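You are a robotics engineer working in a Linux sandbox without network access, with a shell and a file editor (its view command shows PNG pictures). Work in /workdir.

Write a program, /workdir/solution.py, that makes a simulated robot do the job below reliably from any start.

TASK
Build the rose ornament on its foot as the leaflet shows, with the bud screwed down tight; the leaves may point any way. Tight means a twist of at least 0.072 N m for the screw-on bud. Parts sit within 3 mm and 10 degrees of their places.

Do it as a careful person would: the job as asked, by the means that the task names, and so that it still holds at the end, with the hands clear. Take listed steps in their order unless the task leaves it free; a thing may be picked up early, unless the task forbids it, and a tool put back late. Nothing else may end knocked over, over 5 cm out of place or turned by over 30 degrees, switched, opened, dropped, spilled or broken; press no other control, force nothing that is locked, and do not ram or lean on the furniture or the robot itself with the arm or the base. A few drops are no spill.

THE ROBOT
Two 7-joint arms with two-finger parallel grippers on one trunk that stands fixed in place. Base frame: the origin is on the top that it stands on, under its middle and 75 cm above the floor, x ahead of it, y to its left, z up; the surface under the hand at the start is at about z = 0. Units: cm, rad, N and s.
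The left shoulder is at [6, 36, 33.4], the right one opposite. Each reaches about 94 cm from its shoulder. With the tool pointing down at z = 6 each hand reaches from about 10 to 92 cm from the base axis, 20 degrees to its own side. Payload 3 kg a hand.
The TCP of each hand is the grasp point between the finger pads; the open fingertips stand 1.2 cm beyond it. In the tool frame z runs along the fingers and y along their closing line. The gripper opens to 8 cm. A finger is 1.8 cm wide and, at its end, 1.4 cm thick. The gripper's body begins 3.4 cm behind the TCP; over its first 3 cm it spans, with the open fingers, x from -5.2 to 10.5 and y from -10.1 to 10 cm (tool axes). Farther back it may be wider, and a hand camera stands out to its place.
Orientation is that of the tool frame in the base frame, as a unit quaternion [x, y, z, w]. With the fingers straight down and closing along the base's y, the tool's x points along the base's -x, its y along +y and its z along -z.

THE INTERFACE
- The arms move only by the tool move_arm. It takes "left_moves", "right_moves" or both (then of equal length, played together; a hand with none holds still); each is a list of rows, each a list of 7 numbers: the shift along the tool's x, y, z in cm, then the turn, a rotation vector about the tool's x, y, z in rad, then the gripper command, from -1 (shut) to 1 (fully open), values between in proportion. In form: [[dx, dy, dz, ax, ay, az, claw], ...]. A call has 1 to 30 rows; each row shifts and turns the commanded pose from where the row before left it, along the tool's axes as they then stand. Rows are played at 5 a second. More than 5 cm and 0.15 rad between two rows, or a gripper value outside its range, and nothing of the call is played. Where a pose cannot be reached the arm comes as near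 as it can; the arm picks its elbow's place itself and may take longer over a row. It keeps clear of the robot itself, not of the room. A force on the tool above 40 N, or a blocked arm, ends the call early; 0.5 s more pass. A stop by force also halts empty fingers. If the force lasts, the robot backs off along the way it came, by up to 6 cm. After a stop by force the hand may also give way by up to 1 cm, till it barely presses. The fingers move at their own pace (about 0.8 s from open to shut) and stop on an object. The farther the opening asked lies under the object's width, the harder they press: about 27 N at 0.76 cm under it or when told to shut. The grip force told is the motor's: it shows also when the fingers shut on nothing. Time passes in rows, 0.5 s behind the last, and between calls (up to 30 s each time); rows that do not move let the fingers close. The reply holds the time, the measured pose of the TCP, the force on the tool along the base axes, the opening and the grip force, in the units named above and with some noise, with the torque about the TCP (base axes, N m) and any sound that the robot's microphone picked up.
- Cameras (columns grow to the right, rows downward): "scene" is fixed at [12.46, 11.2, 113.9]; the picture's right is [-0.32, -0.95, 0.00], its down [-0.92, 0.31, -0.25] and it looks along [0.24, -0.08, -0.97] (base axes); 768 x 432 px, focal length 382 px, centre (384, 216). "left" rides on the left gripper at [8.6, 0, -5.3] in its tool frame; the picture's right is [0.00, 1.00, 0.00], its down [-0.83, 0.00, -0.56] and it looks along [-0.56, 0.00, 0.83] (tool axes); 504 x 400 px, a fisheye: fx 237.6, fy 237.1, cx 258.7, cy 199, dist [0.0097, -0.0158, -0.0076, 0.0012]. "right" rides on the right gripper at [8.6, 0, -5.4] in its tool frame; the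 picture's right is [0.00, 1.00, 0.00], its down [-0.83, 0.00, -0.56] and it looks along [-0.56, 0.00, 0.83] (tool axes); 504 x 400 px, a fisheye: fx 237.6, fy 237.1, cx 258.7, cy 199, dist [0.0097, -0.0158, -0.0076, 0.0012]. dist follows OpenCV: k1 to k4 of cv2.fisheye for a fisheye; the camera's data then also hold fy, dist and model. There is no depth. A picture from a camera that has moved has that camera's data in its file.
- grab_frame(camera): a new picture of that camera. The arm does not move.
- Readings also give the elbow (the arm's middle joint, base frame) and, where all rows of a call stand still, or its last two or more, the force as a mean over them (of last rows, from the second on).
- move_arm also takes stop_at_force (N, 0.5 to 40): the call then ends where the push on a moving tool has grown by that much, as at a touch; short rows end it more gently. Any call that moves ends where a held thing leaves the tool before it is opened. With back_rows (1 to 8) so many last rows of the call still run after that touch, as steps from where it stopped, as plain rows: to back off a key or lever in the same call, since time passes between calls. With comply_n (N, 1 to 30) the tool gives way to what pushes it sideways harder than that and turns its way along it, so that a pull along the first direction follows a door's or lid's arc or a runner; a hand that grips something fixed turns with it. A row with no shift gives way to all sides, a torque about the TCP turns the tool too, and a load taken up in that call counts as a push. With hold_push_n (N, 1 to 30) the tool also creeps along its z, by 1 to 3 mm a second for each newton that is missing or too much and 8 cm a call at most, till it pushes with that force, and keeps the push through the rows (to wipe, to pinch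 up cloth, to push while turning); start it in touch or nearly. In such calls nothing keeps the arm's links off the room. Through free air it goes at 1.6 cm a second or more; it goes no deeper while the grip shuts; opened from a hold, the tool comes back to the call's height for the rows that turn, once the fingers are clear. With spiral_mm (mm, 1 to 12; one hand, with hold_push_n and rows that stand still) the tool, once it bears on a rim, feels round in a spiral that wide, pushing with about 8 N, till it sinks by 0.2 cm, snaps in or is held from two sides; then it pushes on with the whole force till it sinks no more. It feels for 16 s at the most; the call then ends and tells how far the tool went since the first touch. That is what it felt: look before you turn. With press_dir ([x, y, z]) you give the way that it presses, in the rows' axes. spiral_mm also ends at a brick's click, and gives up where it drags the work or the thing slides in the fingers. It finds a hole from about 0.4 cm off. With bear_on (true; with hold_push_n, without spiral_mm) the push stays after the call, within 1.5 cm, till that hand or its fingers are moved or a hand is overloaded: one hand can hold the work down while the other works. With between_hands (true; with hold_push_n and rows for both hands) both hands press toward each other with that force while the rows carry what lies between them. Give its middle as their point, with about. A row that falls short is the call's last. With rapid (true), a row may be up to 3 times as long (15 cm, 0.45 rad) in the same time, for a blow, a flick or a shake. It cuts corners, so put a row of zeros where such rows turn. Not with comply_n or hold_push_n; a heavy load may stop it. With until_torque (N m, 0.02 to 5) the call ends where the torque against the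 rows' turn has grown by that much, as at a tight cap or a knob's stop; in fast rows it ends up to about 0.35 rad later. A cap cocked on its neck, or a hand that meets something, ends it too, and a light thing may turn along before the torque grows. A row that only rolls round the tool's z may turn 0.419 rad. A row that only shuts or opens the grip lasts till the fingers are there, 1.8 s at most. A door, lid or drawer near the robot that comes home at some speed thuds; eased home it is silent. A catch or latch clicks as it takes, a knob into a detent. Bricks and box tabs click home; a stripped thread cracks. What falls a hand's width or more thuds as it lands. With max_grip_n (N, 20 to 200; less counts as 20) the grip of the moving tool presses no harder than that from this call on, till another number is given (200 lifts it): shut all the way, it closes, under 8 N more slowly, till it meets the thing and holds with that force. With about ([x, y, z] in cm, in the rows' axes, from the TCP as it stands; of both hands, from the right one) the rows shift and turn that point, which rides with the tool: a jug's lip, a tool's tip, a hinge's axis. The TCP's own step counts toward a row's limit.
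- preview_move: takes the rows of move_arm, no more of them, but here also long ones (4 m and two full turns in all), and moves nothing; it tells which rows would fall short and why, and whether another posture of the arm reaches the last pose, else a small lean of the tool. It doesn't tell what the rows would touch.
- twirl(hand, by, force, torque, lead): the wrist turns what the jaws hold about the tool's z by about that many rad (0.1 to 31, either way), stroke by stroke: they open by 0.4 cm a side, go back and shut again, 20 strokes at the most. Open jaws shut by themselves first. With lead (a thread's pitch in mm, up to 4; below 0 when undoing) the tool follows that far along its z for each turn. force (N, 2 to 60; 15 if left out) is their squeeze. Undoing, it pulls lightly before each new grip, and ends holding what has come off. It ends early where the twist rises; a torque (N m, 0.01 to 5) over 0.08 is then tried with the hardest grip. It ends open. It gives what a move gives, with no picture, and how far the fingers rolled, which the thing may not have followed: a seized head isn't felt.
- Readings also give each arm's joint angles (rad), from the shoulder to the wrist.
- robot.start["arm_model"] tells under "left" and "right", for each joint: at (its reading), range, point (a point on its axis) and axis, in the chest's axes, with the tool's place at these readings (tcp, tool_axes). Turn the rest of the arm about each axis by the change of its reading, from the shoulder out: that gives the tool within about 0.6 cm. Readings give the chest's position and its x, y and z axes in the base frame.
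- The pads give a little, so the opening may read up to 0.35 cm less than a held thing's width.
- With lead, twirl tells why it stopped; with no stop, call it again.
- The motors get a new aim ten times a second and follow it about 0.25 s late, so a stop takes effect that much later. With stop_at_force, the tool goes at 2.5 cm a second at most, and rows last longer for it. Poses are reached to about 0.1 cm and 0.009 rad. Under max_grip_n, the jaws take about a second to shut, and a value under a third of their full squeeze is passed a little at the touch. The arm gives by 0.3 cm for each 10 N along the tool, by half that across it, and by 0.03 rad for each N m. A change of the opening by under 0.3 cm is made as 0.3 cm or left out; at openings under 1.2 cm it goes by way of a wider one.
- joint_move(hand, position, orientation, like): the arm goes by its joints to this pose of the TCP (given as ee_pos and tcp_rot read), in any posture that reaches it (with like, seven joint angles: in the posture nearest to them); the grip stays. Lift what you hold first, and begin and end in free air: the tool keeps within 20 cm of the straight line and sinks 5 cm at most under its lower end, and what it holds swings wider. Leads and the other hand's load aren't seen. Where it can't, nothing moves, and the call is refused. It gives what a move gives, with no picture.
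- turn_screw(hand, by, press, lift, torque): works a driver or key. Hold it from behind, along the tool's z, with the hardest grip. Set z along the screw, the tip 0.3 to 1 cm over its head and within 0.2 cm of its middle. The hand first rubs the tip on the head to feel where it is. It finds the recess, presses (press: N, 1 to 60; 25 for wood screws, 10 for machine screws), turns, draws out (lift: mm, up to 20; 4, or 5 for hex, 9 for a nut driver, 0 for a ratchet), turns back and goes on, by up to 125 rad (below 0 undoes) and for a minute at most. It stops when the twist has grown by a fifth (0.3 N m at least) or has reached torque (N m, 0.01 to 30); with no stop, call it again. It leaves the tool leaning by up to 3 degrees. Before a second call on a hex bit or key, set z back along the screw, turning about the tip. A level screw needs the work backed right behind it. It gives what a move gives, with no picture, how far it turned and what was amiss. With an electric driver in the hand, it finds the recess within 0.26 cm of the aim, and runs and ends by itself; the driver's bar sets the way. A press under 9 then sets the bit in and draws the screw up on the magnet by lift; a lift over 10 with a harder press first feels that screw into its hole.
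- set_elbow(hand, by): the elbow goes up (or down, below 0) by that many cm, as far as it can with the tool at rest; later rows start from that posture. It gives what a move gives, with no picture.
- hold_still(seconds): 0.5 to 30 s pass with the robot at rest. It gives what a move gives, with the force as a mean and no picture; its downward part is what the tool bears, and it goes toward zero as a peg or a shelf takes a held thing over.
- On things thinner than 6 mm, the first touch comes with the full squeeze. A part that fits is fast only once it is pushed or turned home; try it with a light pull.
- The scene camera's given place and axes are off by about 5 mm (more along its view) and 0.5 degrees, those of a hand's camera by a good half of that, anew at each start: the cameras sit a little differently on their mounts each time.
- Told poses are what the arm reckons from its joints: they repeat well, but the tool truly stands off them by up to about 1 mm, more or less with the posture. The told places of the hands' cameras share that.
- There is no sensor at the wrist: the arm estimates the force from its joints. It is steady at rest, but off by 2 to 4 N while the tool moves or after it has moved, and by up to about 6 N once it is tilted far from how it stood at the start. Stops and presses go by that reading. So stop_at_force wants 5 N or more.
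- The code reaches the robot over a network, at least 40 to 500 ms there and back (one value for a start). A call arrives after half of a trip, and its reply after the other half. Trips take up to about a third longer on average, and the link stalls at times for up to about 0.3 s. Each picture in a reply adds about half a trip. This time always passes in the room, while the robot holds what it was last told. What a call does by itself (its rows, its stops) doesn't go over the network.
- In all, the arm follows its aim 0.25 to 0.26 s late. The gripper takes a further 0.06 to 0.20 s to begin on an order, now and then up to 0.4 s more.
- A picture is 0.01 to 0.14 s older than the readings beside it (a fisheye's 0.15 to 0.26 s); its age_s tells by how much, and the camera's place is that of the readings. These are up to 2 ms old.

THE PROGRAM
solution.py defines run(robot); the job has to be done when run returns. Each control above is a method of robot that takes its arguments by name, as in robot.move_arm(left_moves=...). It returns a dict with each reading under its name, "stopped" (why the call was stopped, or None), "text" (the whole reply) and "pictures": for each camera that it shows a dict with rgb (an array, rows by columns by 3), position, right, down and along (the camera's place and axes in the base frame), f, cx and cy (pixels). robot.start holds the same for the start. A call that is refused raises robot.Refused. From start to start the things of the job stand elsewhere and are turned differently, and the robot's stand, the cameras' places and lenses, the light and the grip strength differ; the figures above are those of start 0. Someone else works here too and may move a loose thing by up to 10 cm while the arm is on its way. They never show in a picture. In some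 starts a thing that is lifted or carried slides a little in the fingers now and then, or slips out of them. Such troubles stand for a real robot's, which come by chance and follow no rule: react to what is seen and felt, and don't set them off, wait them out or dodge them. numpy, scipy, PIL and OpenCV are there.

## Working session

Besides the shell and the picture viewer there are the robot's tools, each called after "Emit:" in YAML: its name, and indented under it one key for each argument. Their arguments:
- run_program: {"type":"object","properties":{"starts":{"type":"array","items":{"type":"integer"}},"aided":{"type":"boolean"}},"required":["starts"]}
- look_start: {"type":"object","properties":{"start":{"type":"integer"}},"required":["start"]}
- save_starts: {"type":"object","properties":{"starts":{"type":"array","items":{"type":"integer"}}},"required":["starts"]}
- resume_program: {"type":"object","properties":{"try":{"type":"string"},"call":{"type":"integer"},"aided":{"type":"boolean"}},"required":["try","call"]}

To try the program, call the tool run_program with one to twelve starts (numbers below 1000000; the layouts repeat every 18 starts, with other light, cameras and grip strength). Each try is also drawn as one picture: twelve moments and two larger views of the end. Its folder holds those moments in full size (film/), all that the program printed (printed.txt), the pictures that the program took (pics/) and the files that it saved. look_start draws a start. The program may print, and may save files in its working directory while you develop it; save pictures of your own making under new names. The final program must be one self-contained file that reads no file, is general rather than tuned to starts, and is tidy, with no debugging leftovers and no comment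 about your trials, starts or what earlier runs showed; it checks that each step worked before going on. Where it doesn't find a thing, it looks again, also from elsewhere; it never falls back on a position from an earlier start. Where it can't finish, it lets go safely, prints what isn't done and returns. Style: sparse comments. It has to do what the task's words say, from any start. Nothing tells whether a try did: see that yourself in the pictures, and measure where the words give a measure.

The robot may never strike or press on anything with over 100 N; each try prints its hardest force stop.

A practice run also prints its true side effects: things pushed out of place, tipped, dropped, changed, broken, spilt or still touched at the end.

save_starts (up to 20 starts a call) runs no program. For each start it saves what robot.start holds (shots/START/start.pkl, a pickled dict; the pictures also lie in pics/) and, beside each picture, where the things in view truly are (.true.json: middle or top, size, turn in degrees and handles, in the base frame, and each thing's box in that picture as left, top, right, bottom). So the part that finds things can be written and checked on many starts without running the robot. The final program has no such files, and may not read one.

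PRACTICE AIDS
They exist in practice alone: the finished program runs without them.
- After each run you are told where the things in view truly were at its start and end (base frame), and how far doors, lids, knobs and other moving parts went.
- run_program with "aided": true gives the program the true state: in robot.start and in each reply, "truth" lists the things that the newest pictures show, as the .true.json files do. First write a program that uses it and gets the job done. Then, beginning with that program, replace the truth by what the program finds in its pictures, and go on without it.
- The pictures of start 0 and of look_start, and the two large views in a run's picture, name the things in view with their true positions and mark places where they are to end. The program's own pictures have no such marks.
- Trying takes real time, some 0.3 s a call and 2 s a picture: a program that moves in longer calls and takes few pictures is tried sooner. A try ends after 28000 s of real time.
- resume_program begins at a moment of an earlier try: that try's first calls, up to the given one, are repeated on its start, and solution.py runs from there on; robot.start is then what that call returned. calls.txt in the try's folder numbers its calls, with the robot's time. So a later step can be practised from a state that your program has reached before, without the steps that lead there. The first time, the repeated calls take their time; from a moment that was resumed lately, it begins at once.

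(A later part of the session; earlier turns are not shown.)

```bash
cd /workdir; cat src/a_geo.py src/b_kin.py src/c_cam.py src/d_rig.py
```

```text
import itertools
import math
from collections import Counter, namedtuple
from contextlib import suppress
from operator import itemgetter

import cv2
import numpy as np
from scipy import ndimage
from scipy.sparse.csgraph import dijkstra
from scipy.spatial import cKDTree
from scipy.spatial.transform import Rotation

X, Y, Z = np.eye(3)
DEG = math.pi / 180
FIFTH = 2 * math.pi / 5
HANDS = ("left", "right")
first = itemgetter(0)


def other(hand):
    return HANDS[hand == "left"]


def unit(v):
    v = np.asarray(v, float)
    return v / (np.linalg.norm(v, axis=-1, keepdims=True) + 1e-12)


def rot(vector):
    return Rotation.from_rotvec(vector).as_matrix()


def rotvec(matrix):
    return Rotation.from_matrix(matrix).as_rotvec()


def pose(turn=None, at=(0, 0, 0)):
    T = np.eye(4)
    if turn is not None:
        T[:3, :3] = turn
    T[:3, 3] = at
    return T


def inv(T):
    return np.linalg.inv(T)


def apply(T, points):
    return np.asarray(points, float) @ np.swapaxes(T[..., :3, :3], -1, -2) + T[..., None, :3, 3]


def shifted(T, by):
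    T = np.array(T)
    T[..., :3, 3] += by
    return T


def backed(tool, by):
    return shifted(tool, -np.asarray(by)[..., None] * tool[..., :3, 2])


def at_height(T, z):
    return shifted(T, (z - T[..., 2, 3])[..., None] * Z)


def frame(z, y):
    """Axes with the given z, and y as near to the given one as can be."""
    z = unit(z)
    x = unit(np.cross(y, z))
    return np.column_stack([x, np.cross(z, x), z])


def heading(angle):
    return np.array([math.cos(angle), math.sin(angle), 0.0])


def yaw_of(T):
    return math.atan2(T[1, 0], T[0, 0])


def angle_between(a, b):
    return math.acos(float(np.clip(unit(a) @ unit(b), -1, 1)))


def wrap(angle, period=2 * math.pi):
    return (angle + period / 2) % period - period / 2


def gap(A, B):
    return np.linalg.norm(A[:3, 3] - B[:3, 3]), np.linalg.norm(rotvec(A[:3, :3].T @ B[:3, :3]))


def blend(A, B, share):
    turn = A[:3, :3] @ rot(share * rotvec(A[:3, :3].T @ B[:3, :3]))
    return pose(turn, A[:3, 3] + share * (B[:3, 3] - A[:3, 3]))


def spiral(step, count):
    """Level offsets that cover a disc evenly, from its middle outward."""
    return [step * math.sqrt(k) * heading(2.4 * k) for k in range(1, count + 1)]


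def lattice(x, y, z, step):
    return np.stack(np.meshgrid(*(np.arange(*ends, step, dtype=np.float32) for ends in (x, y, z)), indexing="ij"), -1)


# The robot keeps its hands this far from the axis on which an arm stands.
PEDESTAL = 10.4


class Arm:
    """Kinematics of one arm, and balls that enclose its links."""

    def __init__(self, start, hand):
        model = start["arm_model"][hand]
        chest, axes = np.array(start["chest position"]), np.array(start["chest axes"])
        self.at = np.array(model["at"])
        self.low, self.high = np.array(model["range"]).T
        self.point = np.array(model["point"]) @ axes + chest
        self.axis = unit(np.array(model["axis"]) @ axes)
        tool_axes = np.array(model["tool_axes"]) @ axes
        self.tool = pose(frame(tool_axes[2], tool_axes[1]), np.array(model["tcp"]) @ axes + chest)
        self.shoulder = self.point[0]
        self.side = np.sign(self.shoulder[1])
        self.link, self.centre, self.radius = self._balls()

    def _balls(self):
        p, a = self.point, self.axis
        upper = unit(p[2] - p[0])
        fore = a[4] * np.sign(a[4] @ (p[4] - p[3]))
        tool = self.tool
        balls = [(0, p[0] - h * Z, PEDESTAL) for h in (30, 25, 20, 15, 10)]
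        balls += [(0, p[0] - 27 * Z - 8 * X, 11.5)]
        balls += [(1, p[0] + s * a[1], 6.5) for s in (-7, 0, 7)]
        balls += [(2, p[0] + s * upper, 6.5) for s in (8, 16, 24)]
        balls += [(3, p[3] + s * a[3], 6.5) for s in (-5.5, 0, 5.5)]
        balls += [(4, p[4] - s * fore, 6.2) for s in (33, 27, 21)]
        balls += [(5, p[4] - s * fore + t * a[5], r) for s, t, r in ((15, 6, 4.5), (8, 8.5, 4.5), (0, 4.5, 5.5), (0, 9, 5.6))]
        balls += [(6, p[4], 5.5)]
        balls += [(7, apply(tool, [[0, 0, -z]])[0], 5.2) for z in (25, 19, 13)]
        balls += [(7, apply(tool, [[0, y, -7]])[0], 4.0) for y in (-7, -2.5, 2.5, 7)]
        balls += [(7, apply(tool, [[8.6, 0, -6]])[0], 2.8), (7, apply(tool, [[4, 0, -8.5]])[0], 2.5)]
        balls += [(7, apply(tool, [[0, y, -1]])[0], 2.2) for y in (-4, 0, 4)]
        return (np.array(column) for column in zip(*balls))

    def links(self, q):
        """The motion of every link from the posture in which the model was given."""
        q = np.atleast_2d(q)
        chain = [np.tile(np.eye(4), (len(q), 1, 1))]
        for j in range(7):
            step = chain[0].copy()
            K = np.cross(np.eye(3), self.axis[j])
            d = (q[:, j] - self.at[j])[:, None, None]
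            step[:, :3, :3] += np.sin(d) * K + (1 - np.cos(d)) * (K @ K)
            step[:, :3, 3] = self.point[j] - step[:, :3, :3] @ self.point[j]
            chain.append(chain[-1] @ step)
        return np.stack(chain, 1)

    def tool_at(self, q):
        return self.links(q)[:, 7] @ self.tool

    def balls(self, q):
        M = self.links(q)[:, self.link]
        return np.einsum("nbij,bj->nbi", M[..., :3, :3], self.centre) + M[..., :3, 3]

    def slack(self, q):
        """Each posture's distance to the nearest end of a joint's range; the elbow needs less."""
        room = np.minimum(q - self.low, self.high - q)
        return (room * [1, 1, 1, 2.5, 1, 1, 1]).min(-1)

    def solve(self, goals, q, rounds=45, relax=True):
        """Postures that reach the goals, found from q. Returns them and which ones got there."""
        q = np.array(q, float)
        for i in range(rounds):
            M = self.links(q)
            T = M[:, 7] @ self.tool
            axes = np.einsum("njab,jb->nja", M[:, :7, :3, :3], self.axis)
            points = np.einsum("njab,jb->nja", M[:, :7, :3, :3], self.point) + M[:, :7, :3, 3]
            turn = rotvec(goals[:, :3, :3] @ np.swapaxes(T[:, :3, :3], 1, 2))
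            error = np.concatenate([(goals[:, :3, 3] - T[:, :3, 3]) / 30, turn], 1)
            J = np.swapaxes(np.concatenate([np.cross(axes, T[:, None, :3, 3] - points) / 30, axes], 2), 1, 2)
            pull = np.zeros_like(q)
            if relax and i < rounds - 8:
                pull = np.maximum(0, self.low + 0.5 - q) - np.maximum(0, q - self.high + 0.5)
                pull[:, 3] = 0
                pull[:, 2] -= 0.25 * q[:, 2]
            rest = error - np.einsum("nij,nj->ni", J, pull)
            gain = np.linalg.solve(J @ np.swapaxes(J, 1, 2) + 1e-3 * np.eye(6), rest[..., None])[..., 0]
            step = np.einsum("nij,ni->nj", J, gain) + pull
            step *= np.minimum(1, 0.4 / (np.abs(step).max(1, keepdims=True) + 1e-9))
            q = np.clip(q + step, self.low + 0.02, self.high - 0.02)
        return q, np.abs(error).max(1) < 2e-3

    def postures(self, goals):
        """For each goal the easiest posture with the elbow up, and whether there is one."""
        goals = np.asarray(goals)
        wrist = goals[:, :3, 3] - 20 * goals[:, :3, 2] - self.shoulder
        seeds = np.tile([0, 0.1, 0, 2.1, 0, 0.9, 0], (len(goals), 3, 1)).astype(float)
        seeds[..., 0] = (np.arctan2(wrist[:, 1], wrist[:, 0]) * self.axis[0, 2])[:, None]
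        seeds[..., 6] = self.low[6] + (self.high[6] - self.low[6]) * np.array([0.17, 0.5, 0.83])
        q, found = self.solve(np.repeat(goals, 3, 0), seeds.reshape(-1, 7))
        strain = np.where(found, self.strain(q), np.inf).reshape(-1, 3)
        best = strain.argmin(1)
        rows = np.arange(len(goals))
        return q.reshape(-1, 3, 7)[rows, best], np.isfinite(strain[rows, best])

    def strain(self, q):
        near_end = np.maximum(0, 0.5 - self.slack(q))
        return 8 * near_end ** 2 + 0.3 * q[:, 2] ** 2 + 0.15 * q[:, 4] ** 2 + np.maximum(0, 0.9 - q[:, 3]) ** 2


def tints(rgb):
    logs = np.log(cv2.GaussianBlur(rgb.astype(np.float32), (0, 0), 0.7) + 3)
    return np.stack([logs[..., 0] - logs[..., 1], logs[..., 2] - logs[..., 1]], -1)


def commonest(values):
    centre = np.median(values, 0)
    for reach in (0.15, 0.08, 0.05, 0.04, 0.04, 0.04):
        apart = np.linalg.norm(values - centre, axis=1)
        centre = values[apart <= max(reach, apart.min())].mean(0)
    return centre


def ramp(values, low, high):
    return np.clip((values - low) / (high - low), 0, 1).astype(np.float32)


def sample(image, pixels):
    pixels = np.asarray(pixels, np.float32)
    flat = pixels.reshape(-1, 2)
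    padded = np.zeros((-(-len(flat) // 1024) * 1024 or 1024, 2), np.float32)
    padded[:len(flat)] = flat
    out = cv2.remap(image, padded.reshape(-1, 1024, 2), None, cv2.INTER_LINEAR, borderMode=cv2.BORDER_REPLICATE)
    return out.reshape((-1,) + image.shape[2:])[:len(flat)].reshape(pixels.shape[:-1] + image.shape[2:])


# A finger as boxes: half its width, then from and to outward of the pad's face, then from and to along the tool.
FINGER = np.array([[0.9, 0.0, 1.45, -0.8, 1.2], [1.0, 0.6, 2.2, -1.8, -0.6], [1.05, 1.2, 2.65, -3.5, -1.6],
                   [1.05, 0.0, 2.65, -4.5, -3.0]])


def finger_boxes(opening):
    boxes = []
    for half, inner, outer, back, front in FINGER:
        boxes.append([[-half, opening / 2 + inner, back], [half, opening / 2 + outer, front]])
        boxes.append([[-half, -opening / 2 - outer, back], [half, -opening / 2 - inner, front]])
    return np.array(boxes)


def told_pose(picture):
    return pose(frame(picture["along"], picture["down"]), picture["position"])


class View:
    """One picture of a hand's fisheye, whose place in the tool's axes is given."""

    def __init__(self, picture, tool, opening, camera, table_tint):
        self.rgb = np.asarray(picture["rgb"])
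        self.T = pose(told_pose(picture)[:3, :3], (tool @ camera)[:3, 3])
        self.tool, self.opening, self.table_tint = tool, opening, table_tint
        self.focal = np.array([picture["f"], picture["fy"]])
        self.middle = np.array([picture["cx"], picture["cy"]])
        self.dist = np.array(picture["dist"])
        self.size = np.array(self.rgb.shape[1::-1])
        self.smooth = cv2.GaussianBlur(self.rgb.astype(np.float32), (0, 0), 0.6)
        self._masks = {}

    @property
    def eye(self):
        return self.T[:3, 3]

    def _spread(self, theta):
        k, t = self.dist, theta * theta
        return 1 + t * (k[0] + t * (k[1] + t * (k[2] + t * k[3])))

    def project(self, points):
        c = (np.asarray(points, float) - self.eye) @ self.T[:3, :3]
        r = np.hypot(c[..., 0], c[..., 1]) + 1e-9
        theta = np.arctan2(r, c[..., 2])
        scale = theta * self._spread(np.minimum(theta, 1.3)) / r
        return self.middle + self.focal * c[..., :2] * scale[..., None]

    def rays(self, pixels):
        d = (np.asarray(pixels, float) - self.middle) / self.focal
        r = np.linalg.norm(d, axis=-1) + 1e-9
        theta = r
        for _ in range(4):
            theta = r / self._spread(theta)
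        local = np.concatenate([d * (np.sin(theta) / r)[..., None], np.cos(theta)[..., None]], -1)
        return local @ self.T[:3, :3].T

    def on_level(self, pixels, z):
        rays = self.rays(pixels)
        return self.eye + rays * ((z - self.eye[2]) / np.minimum(rays[..., 2], -1e-3))[..., None]

    def framed(self, pixels):
        inside = ((pixels > 3) & (pixels < self.size - 4)).all(-1)
        return inside & (np.linalg.norm(pixels - self.middle, axis=-1) < 0.99 * self.focal[0])

    def sees(self, points, margin=0.12):
        """Which points are in the picture and not behind the camera's own hand."""
        back = inv(self.tool)
        eye, local = apply(back, [self.eye])[0], apply(back, points)
        boxes = np.concatenate([finger_boxes(self.opening), [[[-3.2, -10.3, -12], [2.2, 10.3, -3.6]]]])
        way = local - eye
        way[np.abs(way) < 1e-9] = 1e-9
        a = (boxes[:, 0] - margin - eye) / way[:, None]
        b = (boxes[:, 1] + margin - eye) / way[:, None]
        enter, leave = np.minimum(a, b).max(-1), np.maximum(a, b).min(-1)
        return self.framed(self.project(points)) & ~((enter < leave) & (enter < 1) & (leave > 0)).any(1)

    def mask(self, colour):
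        """How much each pixel has the named colour, judged against the table's own."""
        if not self._masks:
            red, blue = np.moveaxis(tints(self.rgb) - self.table_tint, -1, 0)
            purple, pale = 0.8 * red + 0.6 * blue, 0.8 * blue - 0.6 * red
            lit = ramp(self.smooth.max(-1), 10, 22)
            plain = ramp(-np.abs(purple), -0.13, -0.08)
            pink = ramp(blue + 0.33 * red, 0.12, 0.21) * ramp(red, 0.06, 0.16) * lit
            self._masks = {"green": ramp(-purple, 0.13, 0.29) * lit,
                           "pink": pink,
                           "crimson": pink * ramp(purple, 0.3, 0.6),
                           "white": plain * ramp(pale, 0.05, 0.13) * ramp(self.smooth.max(-1), 50, 70),
                           "wood": plain * ramp(-pale, -0.07, -0.03) * lit}
        return self._masks[colour]

    def open_pixels(self):
        """One where the picture shows the room and not the camera's own hand."""
        pixels = np.stack(np.meshgrid(*(np.arange(1.5, n, 4) for n in self.size)), -1)
        seen = self.sees(self.eye + 30 * self.rays(pixels.reshape(-1, 2)), 0.35).reshape(pixels.shape[:2])
        return cv2.resize(cv2.erode(seen.astype(np.float32), np.ones((3, 3))), tuple(map(int, self.size)))

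    def covered_by(self, points):
        image = np.zeros(self.rgb.shape[:2], np.float32)
        for pixel, far in zip(self.project(points), np.linalg.norm(points - self.eye, axis=1)):
            cv2.circle(image, tuple(map(int, pixel.round())), int(3.5 + 0.4 * self.focal[0] / far), 1.0, -1)
        return image


MAST = np.array([[-2 - 0.2 * z, 0, z] for z in range(4, 110, 5)])


def joint_span(a, b):
    """How far two postures are apart; the wrist's joints count less."""
    return (np.abs(a - b) * [1, 1, 1, 1, 0.7, 0.7, 0.3]).max(-1)


class Trouble(Exception):
    """A step did not go as planned."""


class Rig:
    """The robot's two arms: readings, plain moves, and planned travel among what has been seen."""

    def __init__(self, robot):
        self.robot = robot
        self.reading = robot.start
        self.arms = {hand: Arm(robot.start, hand) for hand in HANDS}
        self.claw = dict.fromkeys(HANDS, 1.0)
        self.load = dict.fromkeys(HANDS)
        self.table_tint = dict.fromkeys(HANDS)
        self.camera = {hand: inv(self.tool(hand)) @ told_pose(robot.start["pictures"][hand]) for hand in HANDS}
        self.obstacles = cKDTree([[0, 0, -50]])
        self.unreached = {hand: [] for hand in HANDS}

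    def tool(self, hand):
        return pose(Rotation.from_quat(self.reading[hand + "_tcp_rot"]).as_matrix(), self.reading[hand + "_ee_pos"])

    def joints(self, hand):
        return np.array(self.reading[hand + "_joint angles"])

    def opening(self, hand):
        return self.reading[hand + "_grip_width"]

    def view(self, hand, reply):
        return View(reply["pictures"][hand], self.tool(hand), self.opening(hand), self.camera[hand], self.table_tint[hand])

    def look(self, hand):
        self.reading = self.robot.hold_still(seconds=0.5)
        return self.view(hand, self.robot.grab_frame(camera=hand))

    def calibrate(self, hand, views):
        """Learns the camera's mount and the table's colour from views with open fingers."""
        places = lattice((14, 56), (-54, 54), (0, 1), 1).reshape(-1, 3)
        self.table_tint[hand] = commonest(np.concatenate(
            [sample(tints(view.rgb), view.project(places[view.sees(places, 0.5)])) for view in views]))
        mount = mount_from_pads(views)
        self.camera[hand] = self.camera[hand] @ mount
        for view in views:
            view.T, view.table_tint = view.T @ mount, self.table_tint[hand]

    def play(self, hand, rows, **options):
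        rows = [[float(v) for v in row] for row in rows]
        for i in range(0, len(rows), 30):
            self.reading = self.robot.move_arm(**{hand + "_moves": rows[i:i + 30]}, **options)
            if self.reading["stopped"]:
                return False
        return True

    def rows(self, hand, way, step):
        here, rows = self.tool(hand), []
        for goal in way:
            far, turn = gap(here, goal)
            n = max(1, math.ceil(far / step), math.ceil(turn / min(0.14, 0.05 * step + 0.02)))
            poses = [blend(here, goal, i / n) for i in range(n + 1)]
            for a, b in zip(poses, poses[1:]):
                d = inv(a) @ b
                rows.append([*d[:3, 3], *rotvec(d[:3, :3]), self.claw[hand]])
            here = goal
        return rows

    def line(self, hand, *way, step=3.0, **options):
        """Straight through the given poses. True if the last one was reached."""
        done = self.play(hand, self.rows(hand, way, step), **options)
        far, turn = gap(self.tool(hand), way[-1])
        return done and far < 0.5 and turn < 0.05

    def jaws(self, hand, opening, **options):
        self.claw[hand] = float(np.clip(opening / 4 - 1, -1, 1))
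        self.play(hand, [[0] * 6 + [self.claw[hand]]], **options)
        return self.opening(hand)

    def roll(self, hand, angle):
        """Rolls the tool about its z until the wrist's last joint reads the angle."""
        arm = self.arms[hand]
        by = (angle - self.joints(hand)[6]) * (arm.axis[6] @ arm.tool[:3, 2])
        self.line(hand, *(self.tool(hand) @ pose(rot(share * by * Z)) for share in (0.33, 0.67, 1)))

    def clearance(self, hand, q, near_work=False, alone=False):
        """The least gap of each posture to the robot itself, the table and what stands on it."""
        arm, twin = self.arms[hand], self.arms[other(hand)]
        balls, radius, link = arm.balls(q), arm.radius, arm.link
        if self.load[hand] is not None and not near_work:
            load = self.load[hand]
            balls = np.concatenate([balls, apply(arm.tool_at(q), load)], 1)
            radius, link = np.append(radius, np.full(len(load), 1.0)), np.append(link, np.full(len(load), 7))

        def between(a, ra, b, rb):
            return (np.linalg.norm(a[:, :, None] - b[:, None], axis=-1) - ra[:, None] - rb).min((1, 2))

        far, near, moving = link >= 6, link <= 2, link >= 2
        others = twin.balls(self.rest(other(hand)) if alone else self.joints(other(hand)))
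        base, links, wrist = (-1.5, 1.5, 0) if near_work else (0.5, 4.2, 3)
        gaps = [between(balls[:, far], radius[far], balls[:, near], (radius + base * (link == 0))[near])]
        gaps.append(between(balls[:, moving], (radius + wrist * (link == 6))[moving],
                            others, twin.radius + np.where(twin.link == 0, base, links)))
        gaps.append(between(balls[:, moving], radius[moving], MAST[None], np.full(len(MAST), 5.0)))
        outer = (link >= 3) & ((radius > 4.2) | (not near_work))
        gaps.append((balls[:, outer, 2] - radius[outer]).min(1) - 1)
        gaps.append((self.obstacles.query(balls[:, outer], distance_upper_bound=15)[0] - radius[outer]).min(1))
        return np.min(gaps, 0)

    def follow(self, hand, q, way):
        """The postures that the arm passes when it goes from q straight through the poses."""
        arm, passed, good = self.arms[hand], [], np.ones(len(q), bool)
        for goals in way:
            q, found = arm.solve(goals, q, rounds=7, relax=False)
            good &= found
            passed.append(q)
        return np.stack(passed, 1), good

    def stops(self, hand, ends):
        """Postures by which a way between two others may lead, and what speaks against each."""
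        arm, rng = self.arms[hand], np.random.default_rng(0)
        stops = [ends, [self.rest(hand, ends[:, 6].mean())]]
        for q, T in zip(ends, arm.tool_at(ends)):
            out = unit((T[:3, 3] - arm.shoulder) * [1, 1, 0])
            tries = np.array([shifted(T, max(4, z - T[2, 3]) * Z + r * out) for z in (20, 32, 42) for r in (-10, 0, 10)])
            stops.append(arm.solve(tries, np.tile(q, (len(tries), 1)), rounds=20, relax=False)[0])
        chance = [q + rng.normal(0, spread, (40, 7)) for q, spread in zip([*ends, ends.mean(0)], (0.2, 0.2, 0.5))]
        stops, chance = np.concatenate(stops), np.clip(np.concatenate(chance), arm.low + 0.1, arm.high - 0.1)
        return np.concatenate([stops, chance]), np.repeat([0.2, 1.0], [len(stops), len(chance)])

    def route(self, hand, goal, barred=()):
        """The stops on a short and clear way to the posture, or None."""
        ends = np.array([self.joints(hand), goal])
        spare = self.clearance(hand, ends) - 0.3

        def clear(q):
            good = self.clearance(hand, q) >= np.minimum(1.5, (spare + 4 * joint_span(q[:, None], ends)).min(1))
            return np.all([good] + [joint_span(q, middle) > reach for middle, reach in barred], 0)

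        def free(a, b):
            return clear(np.linspace(a, b, 3 + int(np.abs(b - a).max() / 0.06))).all()

        if free(*ends):
            return [goal]
        stops, cost = self.stops(hand, ends)
        good = clear(stops) | (np.arange(len(stops)) < 2)
        stops, checked = stops[good], set()
        lengths = joint_span(stops[:, None], stops) + cost[good]
        for _ in range(400):
            far, before = dijkstra(lengths, indices=0, return_predecessors=True)
            if not np.isfinite(far[1]):
                break
            way = [1]
            while way[0] != 0:
                way.insert(0, before[way[0]])
            for leg in set(zip(way, way[1:])) - checked:
                checked.add(leg)
                if not free(*stops[list(leg)]):
                    lengths[leg] = np.inf
            if np.isfinite(lengths[way[:-1], way[1:]]).all():
                return stops[way[1:]]
        return None

    def rest(self, hand, roll=None):
        return np.array([0.0, -0.7, 0, 1.8, 0, 1.4, self.joints(hand)[6] if roll is None else roll])

    def swing(self, hand, q):
        T = self.arms[hand].tool_at(q)[0]
        self.reading = self.robot.joint_move(hand=hand, position=T[:3, 3].tolist(), like=q.tolist(),
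                                             orientation=Rotation.from_matrix(T[:3, :3]).as_quat().tolist())
        if self.reading["stopped"]:
            raise Trouble("the %s arm was stopped: %s" % (hand, self.reading["stopped"]))

    def reach(self, hand, goal):
        """By the joints to a posture, on a way that is clear. False if there is none."""
        barred = []
        while len(barred) < 3 and (way := self.route(hand, goal, barred)) is not None:
            try:
                for stop in way:
                    here = self.joints(hand)
                    for q in np.linspace(here, stop, math.ceil(joint_span(here, stop) / 0.7 + 1e-6) + 1)[1:]:
                        self.swing(hand, q)
                return True
            except self.robot.Refused:
                barred.append(((self.joints(hand) + q) / 2, 0.3 * joint_span(self.joints(hand), q)))
        self.unreached[hand].append(goal)
        return False

    def travel(self, hand, goal):
        if not self.reach(hand, goal):
            raise Trouble("there is no clear way for the %s arm" % hand)

    def resting(self, hand):
        return np.abs(self.joints(hand) - self.rest(hand)).max() < 0.25

    def use(self, hand):
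        """Gives this hand the room: the other one goes to rest."""
        if not self.resting(other(hand)):
            self.travel(other(hand), self.rest(other(hand)))

    def aim(self, hand, target, eye, ahead):
        """The tool's pose with which its camera, at eye, has the target in the middle and the fingers ahead."""
        return pose(frame(np.subtract(target, eye), ahead), eye) @ inv(self.camera[hand])

    def effort(self, hand, q, least=0.5):
        """What speaks against each posture: strained joints, little room, a long way or none."""
        room = self.clearance(hand, q, alone=True)
        cost = self.arms[hand].strain(q) + 0.15 * joint_span(q, self.joints(hand)) + np.interp(room, (0, 3, 5.5), (1.5, 0.5, 0))
        cost += sum(4 * (joint_span(q, goal) < 0.3) for goal in self.unreached[hand])
        return np.where(room > least, cost, np.inf)
```

```bash
cd /workdir; cat src/e_shape.py src/f_fit.py src/g_parts.py
```

```text
KINDS = {"crimson": "pink"}


def lathe(profile, sides=20, bore=None):
    """A surface of revolution from (radius, z) points; those within bore become a pentagon's flats."""
    angle = np.linspace(0, 2 * math.pi, sides + 1)
    rings = []
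    for r, z in profile:
        if bore is not None and r <= bore:
            side = np.floor(angle / FIFTH + 1e-9)
            share = (angle / FIFTH - side)[:, None]
            a, b = (np.column_stack([np.cos(k * FIFTH), np.sin(k * FIFTH)]) for k in (side, side + 1))
            ring = r / math.cos(FIFTH / 2) * (a + share * (b - a))
        else:
            ring = r * np.column_stack([np.cos(angle), np.sin(angle)])
        rings.append(np.column_stack([ring, np.full(sides + 1, z)]))
    return np.array(rings)


def tube(outer, inner, height, keyed=False):
    return lathe([(inner, 0), (outer, 0), (outer, height), (inner, height), (inner, 0)], 20, inner if keyed else None)


def leaf(reach, widths, heights, sag, thickness):
    """A leaf along x, as a flat tube round its midrib."""
    across = np.array([0, 0.6, 1, 1, 0.6, 0, -0.6, -1, -1, -0.6, 0])
    lower = np.array([0, 0, 0, 1, 1, 1, 1, 1, 0, 0, 0])
    x = np.linspace(*reach, len(widths))[:, None]
    y = np.array(widths)[:, None] * across
    z = np.polyval(np.polyfit(np.linspace(*reach, len(heights)), heights, len(heights) - 1), x)
    return np.stack(np.broadcast_arrays(x, y, z - sag * y * y - thickness * lower), -1)[:, ::-1]


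def wall(curve, t):
    """Points (radius, z) and outward normals on a cup's wall, a cubic Bezier curve."""
    c, t = np.reshape(curve, (4, 2)), np.asarray(t, float)[..., None]
    point = (1 - t) ** 3 * c[0] + 3 * t * (1 - t) ** 2 * c[1] + 3 * t * t * (1 - t) * c[2] + t ** 3 * c[3]
    along = unit((1 - t) ** 2 * (c[1] - c[0]) + 2 * t * (1 - t) * (c[2] - c[1]) + t * t * (c[3] - c[2]))
    return point, along[..., ::-1] * [1, -1]


def petal(curve, outline, cupping, spiral, thickness):
    """A petal along x: up its outer face and down its inner one."""
    v = np.array([-1, -0.88, -0.66, -0.35, 0, 0.35, 0.66, 0.88, 1])
    top = np.array([*outline[::-1], 1, *outline])
    t = np.array([0, 0.25, 0.45, 0.65, 0.83, 1, 1, 0.83, 0.65, 0.45, 0.25, 0])[:, None] * top
    point, normal = wall(curve, t)
    point = point + normal * (thickness * np.repeat([0.5, -0.5], 6))[:, None, None]
    radius = point[..., 0] + t * (spiral * v - cupping * v * v)
    angle = v * (FIFTH / 2 + 0.02)
    return np.stack([radius * np.cos(angle), radius * np.sin(angle), point[..., 1]], -1)


def round_about(patch, count, start=0.0):
    return [patch @ rot((start + 2 * math.pi * k / count) * Z).T for k in range(count)]


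class Shape:
    """A triangle mesh made of grids of points, with the edges that a camera can see on it."""

    def __init__(self, patches, colour, fold=0):
        self.patches, self.colour, self.fold = patches, colour, fold
        points, faces = [], []
        for patch in patches:
            flat = patch.reshape(-1, 3)
            same = np.array([min(near) for near in cKDTree(flat).query_ball_point(flat, 1e-6)])
            index = (same + sum(map(len, points))).reshape(patch.shape[:2])
            a, b, c, d = index[:-1, :-1], index[:-1, 1:], index[1:, 1:], index[1:, :-1]
            faces += [np.stack(corners, -1).reshape(-1, 3) for corners in ((a, b, c), (a, c, d))]
            points.append(flat)
        self.points, faces = np.concatenate(points), np.concatenate(faces)
        corner = self.points[faces]
        normals = np.cross(corner[:, 1] - corner[:, 0], corner[:, 2] - corner[:, 0])
        area = np.linalg.norm(normals, axis=1) / 2
        self.faces, self.normals, area = faces[area > 1e-7], unit(normals[area > 1e-7]), area[area > 1e-7]
        sides = {}
        for i, face in enumerate(self.faces.tolist()):
            for k in range(3):
                sides.setdefault(tuple(sorted((face[k], face[k - 1]))), []).append(i)
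        ends = np.array([edge for edge, both in sides.items() if len(both) == 2])
        pairs = np.array([both for both in sides.values() if len(both) == 2])
        bend = np.einsum("ij,ij->i", self.normals[pairs[:, 0]], self.normals[pairs[:, 1]])
        ends, pairs, bend = (a[bend < 0.99999] for a in (ends, pairs, bend))
        length = np.linalg.norm(self.points[ends[:, 0]] - self.points[ends[:, 1]], axis=1)
        cuts = np.maximum(1, np.round(length / 0.3)).astype(int)
        which = np.repeat(np.arange(len(ends)), cuts)
        self.ends, self.pairs, self.sharp = ends[which], pairs[which], bend[which] < 0.2
        self.share = np.concatenate([(np.arange(n) + 0.5) / n for n in cuts])[:, None]
        self.length = (length / cuts)[which]
        self.marks = self.marks_on(self.points)
        self.telling = (np.hypot(*self.marks[:, :2].T) > 0.9) | (colour is None)
        self.along = unit(self.points[self.ends[:, 1]] - self.points[self.ends[:, 0]])
        self.middle = np.array([0, 0, (self.points[:, 2].min() + self.points[:, 2].max()) / 2])
        self.radius = np.linalg.norm(self.points - self.middle, axis=1).max()
        rng = np.random.default_rng(0)
        picked = rng.choice(len(area), int(40 * area.sum()), p=area / area.sum())
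        cloud = np.einsum("nk,nkj->nj", rng.dirichlet([1, 1, 1], len(picked)), self.points[self.faces[picked]])
        cloud = np.concatenate([self.marks[self.sharp], cloud])
        self.cloud = cloud[np.sort(np.unique(np.round(cloud / 0.3), axis=0, return_index=True)[1])]

    def marks_on(self, points):
        return points[self.ends[:, 0]] * (1 - self.share) + points[self.ends[:, 1]] * self.share

    def meets(self, T, eye, rays):
        toward = apply(T, [self.middle])[0] - eye
        return bool((np.linalg.norm(np.cross(rays, toward), axis=1) < self.radius).any())

    def depth(self, eye, rays):
        """How far each ray from the eye goes till it meets the shape."""
        corner = self.points[self.faces] - eye
        height = np.einsum("ij,ij->i", corner[:, 0], self.normals)
        front = height < 0
        corner, rays = corner[front].astype(np.float32), rays.astype(np.float32)
        hit = np.ones((len(rays), len(corner)), bool)
        for k in range(3):
            hit &= rays @ np.cross(corner[:, k], corner[:, k - 1] - corner[:, k]).T >= 0
        ray, face = np.nonzero(hit)
        out = np.full(len(rays), np.inf)
        slope = np.einsum("ij,ij->i", rays[ray], self.normals[front][face])
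        np.minimum.at(out, ray, height[front][face] / np.minimum(slope, -1e-9))
        return out

    def edges(self, view, T, inner, hiding=()):
        """The marks on visible edges: their pixels and normals, which of them have to show, how much each
        should stand against another colour, and their weights. Close by, finer edges count and colours less."""
        eye = apply(inv(T), [view.eye])[0]
        close = inner and np.linalg.norm(eye - self.middle) < 16
        facing = np.einsum("nkj,nj->nk", self.normals[self.pairs], eye - self.marks) > 0
        rim = facing[:, 0] != facing[:, 1]
        index = np.flatnonzero(rim | (self.sharp & facing[:, 0]) if inner else rim)
        points = apply(T, self.marks[index])
        seen = view.sees(points) & (self.telling[index] | close)
        index, points = index[seen], points[seen]
        pixels = view.project(points)
        tangent = (view.project(points + 0.01 * self.along[index] @ T[:3, :3].T) - pixels) / 0.01
        normal = unit(tangent[:, ::-1] * [1, -1])
        faces = self.faces[self.pairs[index, facing[index, 1].astype(int)]]
        toward = view.project(apply(T, self.points[faces].mean(1))) - pixels
        normal *= -np.sign(np.einsum("ij,ij->i", normal, toward))[:, None]
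        rays = view.rays(pixels + 0.6 * normal)
        far = np.linalg.norm(points - view.eye, axis=1)
        behind = self.depth(eye, rays @ T[:3, :3]) - far
        outline = np.isinf(behind)
        keep = outline | (behind > np.where(rim[index], 0.4, -0.15)) if inner else outline.copy()
        contrast = outline.copy()
        for shape, U in hiding:
            if not shape.meets(U, view.eye, rays):
                continue
            beyond = shape.depth(apply(inv(U), [view.eye])[0], rays @ U[:3, :3]) - far
            keep &= beyond > -0.15
            contrast &= np.isinf(beyond) | (KINDS.get(shape.colour, shape.colour) != KINDS.get(self.colour, self.colour))
        weight = np.minimum(1, np.linalg.norm(tangent, axis=1) * self.length[index] / 4)
        keep &= (weight > 0.03) & (contrast | inner)
        due = (outline | (rim[index] & close)) * np.where(contrast | close, 1, 0.4)
        return index[keep], pixels[keep], normal[keep], due[keep], contrast[keep] * (0.6 if close else 1), weight[keep]


BOARD = 0.9
# How far a pose may be off: along x, y and z, then about them.
FLAT = (4, 4, 0.02, 0.008, 0.008, 1.2)
LOOSE = (4, 4, 4, 1.2, 1.2, 1.2)
RESTING = (0.3, 0.3, 0.04, 0.01, 0.01, 0.1)
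KNOWN = (0.12, 0.12, 0.12, 0.025, 0.025, 0.025)
SLID = (0.8, 0.8, 0.8, 0.3, 0.3, 0.3)
THREADED = (0.1, 0.1, 1, 0.03, 0.03, 0.4)
SLIDING = (4, 4, 0.004, 0.001, 0.001, 0.001)


def find_edges(view, colour, pixels, normals, contrast, reach):
    """Where along each normal the picture has the edge, and how sure that is."""
    step = 0.5 if reach < 6 else 1.0
    pad = int(2 / step)
    offsets = np.arange(-int(reach / step) - pad, int(reach / step) + pad + 1) * step
    places = pixels[:, None] + offsets[:, None] * normals[:, None]
    side = normals[:, None, ::-1] * [0.8, -0.8]
    profile = sum(sample(view.smooth, places + k * side) for k in (-1, 0, 1)) / 3
    slope = np.linalg.norm(profile[:, 2:] - profile[:, :-2], axis=-1)[:, pad - 1:len(offsets) - pad - 1] / (2 * step)
    level = np.linalg.norm(profile, axis=-1)[:, pad:-pad] + 60
    strength = slope / (slope + 0.04 * level)
    if colour is not None:
        inside = sample(view.mask(colour), places)
        change = np.clip(inside[:, :-2 * pad] - inside[:, 2 * pad:], 0, 1)
        strength *= 0.7 + contrast[:, None] * (change - 0.7)
    offsets = offsets[pad:-pad]
    peak = np.zeros(slope.shape, bool)
    peak[:, 1:-1] = (slope[:, 1:-1] >= slope[:, :-2]) & (slope[:, 1:-1] > slope[:, 2:])
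    best = (strength * peak * np.exp(-(offsets / reach) ** 2)).argmax(1).clip(1, len(offsets) - 2)
    rows = np.arange(len(best))
    a, b, c = (slope[rows, best + k] for k in (-1, 0, 1))
    shift = np.clip(0.5 * (a - c) / np.minimum(a - 2 * b + c, -1e-6), -1, 1)
    return offsets[best] + step * shift, ramp((strength * peak)[rows, best], 0.08, 0.45)


def nudged(T, about, by):
    """T shifted by by[:3] and turned by by[3:] about a point of the body."""
    centre = apply(T, [about])[0]
    turn = rot(by[3:])
    return pose(turn @ T[:3, :3], centre + by[:3] + turn @ (T[:3, 3] - centre))


def fit(shape, T, views, reaches, spread, hiding=(), riders=()):
    """Moves the shape, and those that ride on it, until their edges lie on the edges in the views.

    Several views may each be off by a little. Returns the pose and the share of the outline that matched."""
    moved, score = np.zeros(6 + 2 * len(views)), 0.0
    stiffness = np.diag(16 / np.square([*spread, *[0.1 if len(views) > 1 else 1e-3] * 2 * len(views)]))
    for reach in reaches:
        centre = apply(T, [shape.middle])[0]
        bodies = [(shape, T)] + [(rider, T @ offset) for rider, offset in riders]
        terms = []
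        for (k, view), (body, U) in itertools.product(enumerate(views), bodies):
            before = [both for both in bodies if both[0] is not body] + list(hiding)
            index, pixels, normals, due, contrast, weight = body.edges(view, U, reach <= 3, before)
            if len(index) < 4:
                continue
            offset, sure = find_edges(view, body.colour, pixels, normals, contrast, reach)
            points = apply(U, body.marks[index])
            d = np.stack([np.einsum("ij,ij->i", view.project(points + 0.01 * e) - pixels, normals) / 0.01
                          for e in (X, Y, Z)], 1)
            slip = np.kron(np.eye(len(views))[k], d @ view.T[:3, :2])
            terms.append((np.concatenate([d, np.cross(points - centre, d), slip], 1), offset, weight * sure, weight * due))
        if not terms:
            return T, 0.0
        J, e, w, n = (np.concatenate(column) for column in zip(*terms))
        by = np.zeros_like(moved)
        for scale in (0.6, 0.3, 0.2):
            W = J.T * (w / (1 + ((e - J @ by) / max(0.5, scale * reach)) ** 2))
            by = np.linalg.solve(W @ J + stiffness, W @ e - stiffness @ moved)
        moved[:6] += by[:6]
        T = nudged(T, shape.middle, by[:6])
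        slack = np.maximum(1.3, 0.07 * np.linalg.norm(J[:, :3], axis=1))
        good = (w > 0) * np.exp(-((e - J @ by) / slack) ** 2)
        score = float(n @ good / (n.sum() + 2))
    return T, score


def colour_match(shape, T, views, hiding=()):
    """How much more of the shape's colour the views show just within its outline than just without."""
    steps, weights = [[0]], [[2]]
    for view in views:
        _, pixels, normals, _, contrast, weight = shape.edges(view, T, False, hiding)
        inside, outside = (sample(view.mask(shape.colour), pixels + k * normals) for k in (-2, 3))
        steps.append(np.clip(inside - outside, 0, 1))
        weights.append(weight * contrast)
    return float(np.average(np.concatenate(steps), weights=np.concatenate(weights)))


def levelled(shape, T, floor):
    """The nearest pose in which the shape stands or lies squarely on the floor."""
    axis = T[:3, 2]
    level = np.sign(axis[2]) * Z if abs(axis[2]) > 0.7 else unit(axis * [1, 1, 0])
    U = nudged(T, shape.middle, np.concatenate([np.zeros(3), angle_between(axis, level) * unit(np.cross(axis, level))]))
    return shifted(U, (floor - apply(U, shape.points)[:, 2].min()) * Z)


def settle(shape, T, views, reaches, hiding=()):
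    """Fits a loose part as lying flat on the table or on a board, or else as leaning. Returns a score and the pose."""
    def judged(start, spread, handicap):
        U, score = fit(shape, start, views, reaches, spread, hiding)
        sunk = max(0, -apply(U, shape.points)[:, 2].min())
        return (score + colour_match(shape, U, views, hiding)) / 2 - handicap - 0.2 * sunk, shifted(U, sunk * Z)

    flat = max((judged(levelled(shape, T, floor), FLAT, 0) for floor in (0, BOARD)), key=first)
    return max(flat, *(judged(start, LOOSE, 0.03) for start in (T, flat[1])), key=first)


def between_fingers(shape, T, view):
    """Fits a held part, which may have slid or swung between the pads. Returns a score and the pose."""
    def judged(start, spread, reaches):
        U, score = fit(shape, start, [view], (*reaches, 3, 2, 2), spread)
        return score - 0.04 * (spread is SLID) - np.dot(gap(T, U), (0.04, 0.3)), U

    best = max(judged(T, KNOWN, [5]), judged(T, SLID, [5]), judged(T, SLID, [14, 9, 6]), key=first)
    if best[0] < 0.72:
        for x, z, swing in itertools.product((0, -0.6, 0.6, -1.2, 1.2), (0, -0.8, 0.8, -1.6, 1.6), (0, -0.2, 0.2)):
            start = view.tool @ pose(rot(swing * Y), (x, 0, z)) @ inv(view.tool) @ T
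            best = max(best, judged(start, SLID, [9, 5]), key=first)
    return best


def mount_from_pads(views):
    """Where a hand's camera sits on its mount, from where it sees the open fingers' dark pads."""
    view = views[0]
    grey = np.log(np.mean([each.smooth.sum(-1) for each in views], 0) + 30)
    face, back = view.opening / 2, view.opening / 2 + 0.9
    corners = np.array([[0.9, face, 0.95], [0.9, back, 0.95], [0.9, back, -0.5], [-0.92, back, -0.5], [-0.92, face, -0.5]])
    share = np.linspace(0.15, 0.85, 8)[:, None]
    marks = np.concatenate([a + share * (b - a) for a, b in zip(corners, corners[1:])])
    along = np.repeat(unit(np.diff(corners, axis=0)), 8, 0)
    marks = apply(view.tool, np.concatenate([marks, marks * [1, -1, 1]]))
    along = np.concatenate([along, along * [-1, 1, -1]]) @ view.tool[:3, :3].T
    pixels = view.project(marks)
    normals = unit((view.project(marks + 0.01 * along) - pixels)[:, ::-1] * [1, -1])
    normals *= np.sign(((pixels - view.project(marks.reshape(2, -1, 3).mean(1)).repeat(32, 0)) * normals).sum())
    best = np.zeros(3)
    for step, reach in ((0.2, 3), (0.06, 1.5), (0.015, 0.8)):
        tries = best + step * lattice((-6, 7), (-6, 7), (-6, 7), 1).reshape(-1, 3)
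        pixels = view.project(marks - tries[:, None] @ view.T[:3, :3].T)
        score = np.minimum(sample(grey, pixels + reach * normals) - sample(grey, pixels - reach * normals), 0.6).mean(1)
        best = np.average(tries, 0, np.exp((score - score.max()) / 0.01))
    return pose(None, best)


def stem_yaw(views, foot, low):
    """The turn of the five-sided stem above the given height, from where its corners show."""
    yaws, radius = np.arange(72) * DEG, 0.78
    across, shifts = np.arange(-44, 45) * 0.025, np.arange(-6, 7) * 0.02
    zones = [across < -0.7, np.abs(across) < 0.7, across > 0.7]
    total = np.zeros(len(yaws))
    for view in views:
        toward = (view.eye - foot) * [1, 1, 0]
        far, side = np.linalg.norm(toward), np.cross(Z, unit(toward))
        angle = yaws[:, None] + np.arange(5) * FIFTH - math.atan2(toward[1], toward[0])
        corners = radius * np.sin(angle) * far / (far - radius * np.cos(angle)) + shifts[:, None, None]
        seen = far * np.cos(np.maximum(np.abs(wrap(angle)) - FIFTH / 2, 0)) > radius * math.cos(FIFTH / 2)
        votes = np.zeros((len(shifts), len(yaws)))
        for top in np.arange(15.2, low + 1.9, -2):
            axis = foot + np.arange(top - 2, top, 0.1)[:, None] * Z
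            if not view.sees(axis, 0.9).all():
                continue
            strip = np.log(sample(view.smooth, view.project(axis[:, None] + across[:, None] * side)) + 20)
            slope = np.median(np.gradient(strip, axis=1), 0)
            blur = np.linalg.norm(axis[10] - view.eye) / view.focal[0]
            basis = np.exp(-0.5 * ((across - corners[..., None]) / blur) ** 2) * seen[..., None]
            basis = np.concatenate([basis, np.broadcast_to(zones, basis.shape[:2] + (3, len(across)))], 2)
            along = basis @ slope
            explained = (along * np.linalg.solve(basis @ np.swapaxes(basis, 2, 3) + 0.05 * np.eye(8), along)).sum((2, 3))
            votes -= np.log(1.02 * (slope ** 2).sum() - explained + 1e-9)
        total += votes.max(0)
    return yaws[total.argmax()]


def rings_shown(T, view):
    """Above zero if the view shows the rings of the bud's top where T has them, below zero if the end is plain."""
    circle, end = np.array([heading(a) for a in np.arange(0, 6.2, 0.2)]), apply(T, [6.15 * Z])[0]
    facing = unit(view.eye - end) @ T[:3, 2]
    if facing < 0.3 or view.sees(apply(T, 6.15 * Z + circle)).mean() < 0.8:
        return 0.0
    centres = lattice((-0.4, 0.41), (-0.4, 0.41), (0, 0.01), 0.05).reshape(-1, 1, 3)
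    inner, groove, outer = (np.log(sample(view.smooth[..., 0], view.project(apply(T, centres + r * circle + z * Z))) + 5)
                            for r, z in ((0.6, 6.3), (0.9, 6.15), (1.2, 6.04)))
    return facing * np.clip(np.median(np.minimum(inner, outer) - groove, 1).max() - 0.04, -0.04, 0.08)


def end_for_end(T):
    return T @ pose(rot(math.pi * X), 6.15 * Z)


def right_way(T, views):
    """Above zero if the bud has its top where T has it, below zero if it lies end for end."""
    return sum(rings_shown(T, view) - rings_shown(end_for_end(T), view) for view in views)


def cup_shape(curve, phase):
    petals = round_about(petal(curve, (0.97, 0.895, 0.79, 0.7), 0.0, 0.145, 0.24), 5, phase)
    return Shape([tube(1.47, 0.665, 1.19, True)] + petals, "pink", 5)


# The parts in the leaflet's order, each with the height at which its underside belongs.
SEAT = {"long sleeve": 2.8, "leaf collar": 6.8, "short sleeve": 8.6, "sepal star": 11.1,
        "large cup": 12.7, "medium cup": 13.87, "small cup": 15.05, "bud": 16.27}
# Where the stem's five flats end, where the bud stands before it is screwed on, and where the stem ends.
SHOULDER, STUD, STEM_TOP = 15.63, 17.0, 17.5
WALLS = {"large cup": (1.1, 0.15, 5.17, -0.18, 4.52, 2.96, 5.99, 4.47),
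         "medium cup": (1.1, 0.15, 4.04, 0.04, 3.19, 2.66, 4.44, 4.36),
         "small cup": (1.1, 0.15, 2.85, -0.04, 2.31, 2.28, 2.94, 4.05)}
SHAPES = {
    "long sleeve": Shape([tube(1.14, 0.845, 3.96)], "green"),
    "leaf collar": Shape([tube(1.3, 0.84, 1.75)] + round_about(leaf(
        (1.0, 6.79), (0.09, 0.84, 1.4, 1.63, 1.5, 1.1, 0.54, 0.02), (0.51, 1.54, 1.94, 1.59), -0.03, 0.23), 2), "green", 2),
    "short sleeve": Shape([tube(1.14, 0.845, 2.46)], "green"),
    "sepal star": Shape([tube(1.56, 0.66, 1.57, True)] + round_about(leaf(
        (1.45, 3.95), (0.12, 0.62, 0.84, 0.75, 0.41, 0.02), (1.05, 1.28, 1.15), -0.05, 0.26), 5, FIFTH / 2), "green", 5),
    "large cup": cup_shape(WALLS["large cup"], 0),
    "medium cup": cup_shape(WALLS["medium cup"], FIFTH / 2),
    "small cup": cup_shape(WALLS["small cup"], 0),
    "bud": Shape([lathe([(0, 1), (0.43, 1), (0.43, 0), (1.22, 0), (1.5, 0.59), (1.55, 1.2), (1.6, 2.2), (1.62, 3.4),
                         (1.56, 4.7), (1.31, 6.04), (1.1, 6.04), (1.1, 4), (0.72, 4), (0.72, 6.3), (0.48, 6.3), (0.48, 4),
                         (0, 4)], 30)], "crimson"),
    "foot": Shape([lathe([(5.56, 0), (5.56, 0.55), (5.34, 1.46), (4.64, 1.86), (2.5, 1.9), (0, 2)], 40)], "white"),
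    "stem": Shape([lathe([(0.635, 2.8), (0.635, SHOULDER), (0, SHOULDER)], 5, 0.635),
                   lathe([(0.63, SHOULDER), (0.35, 16.44), (0.35, 17.44), (0, 17.44)], 12)], None, 5),
}
```

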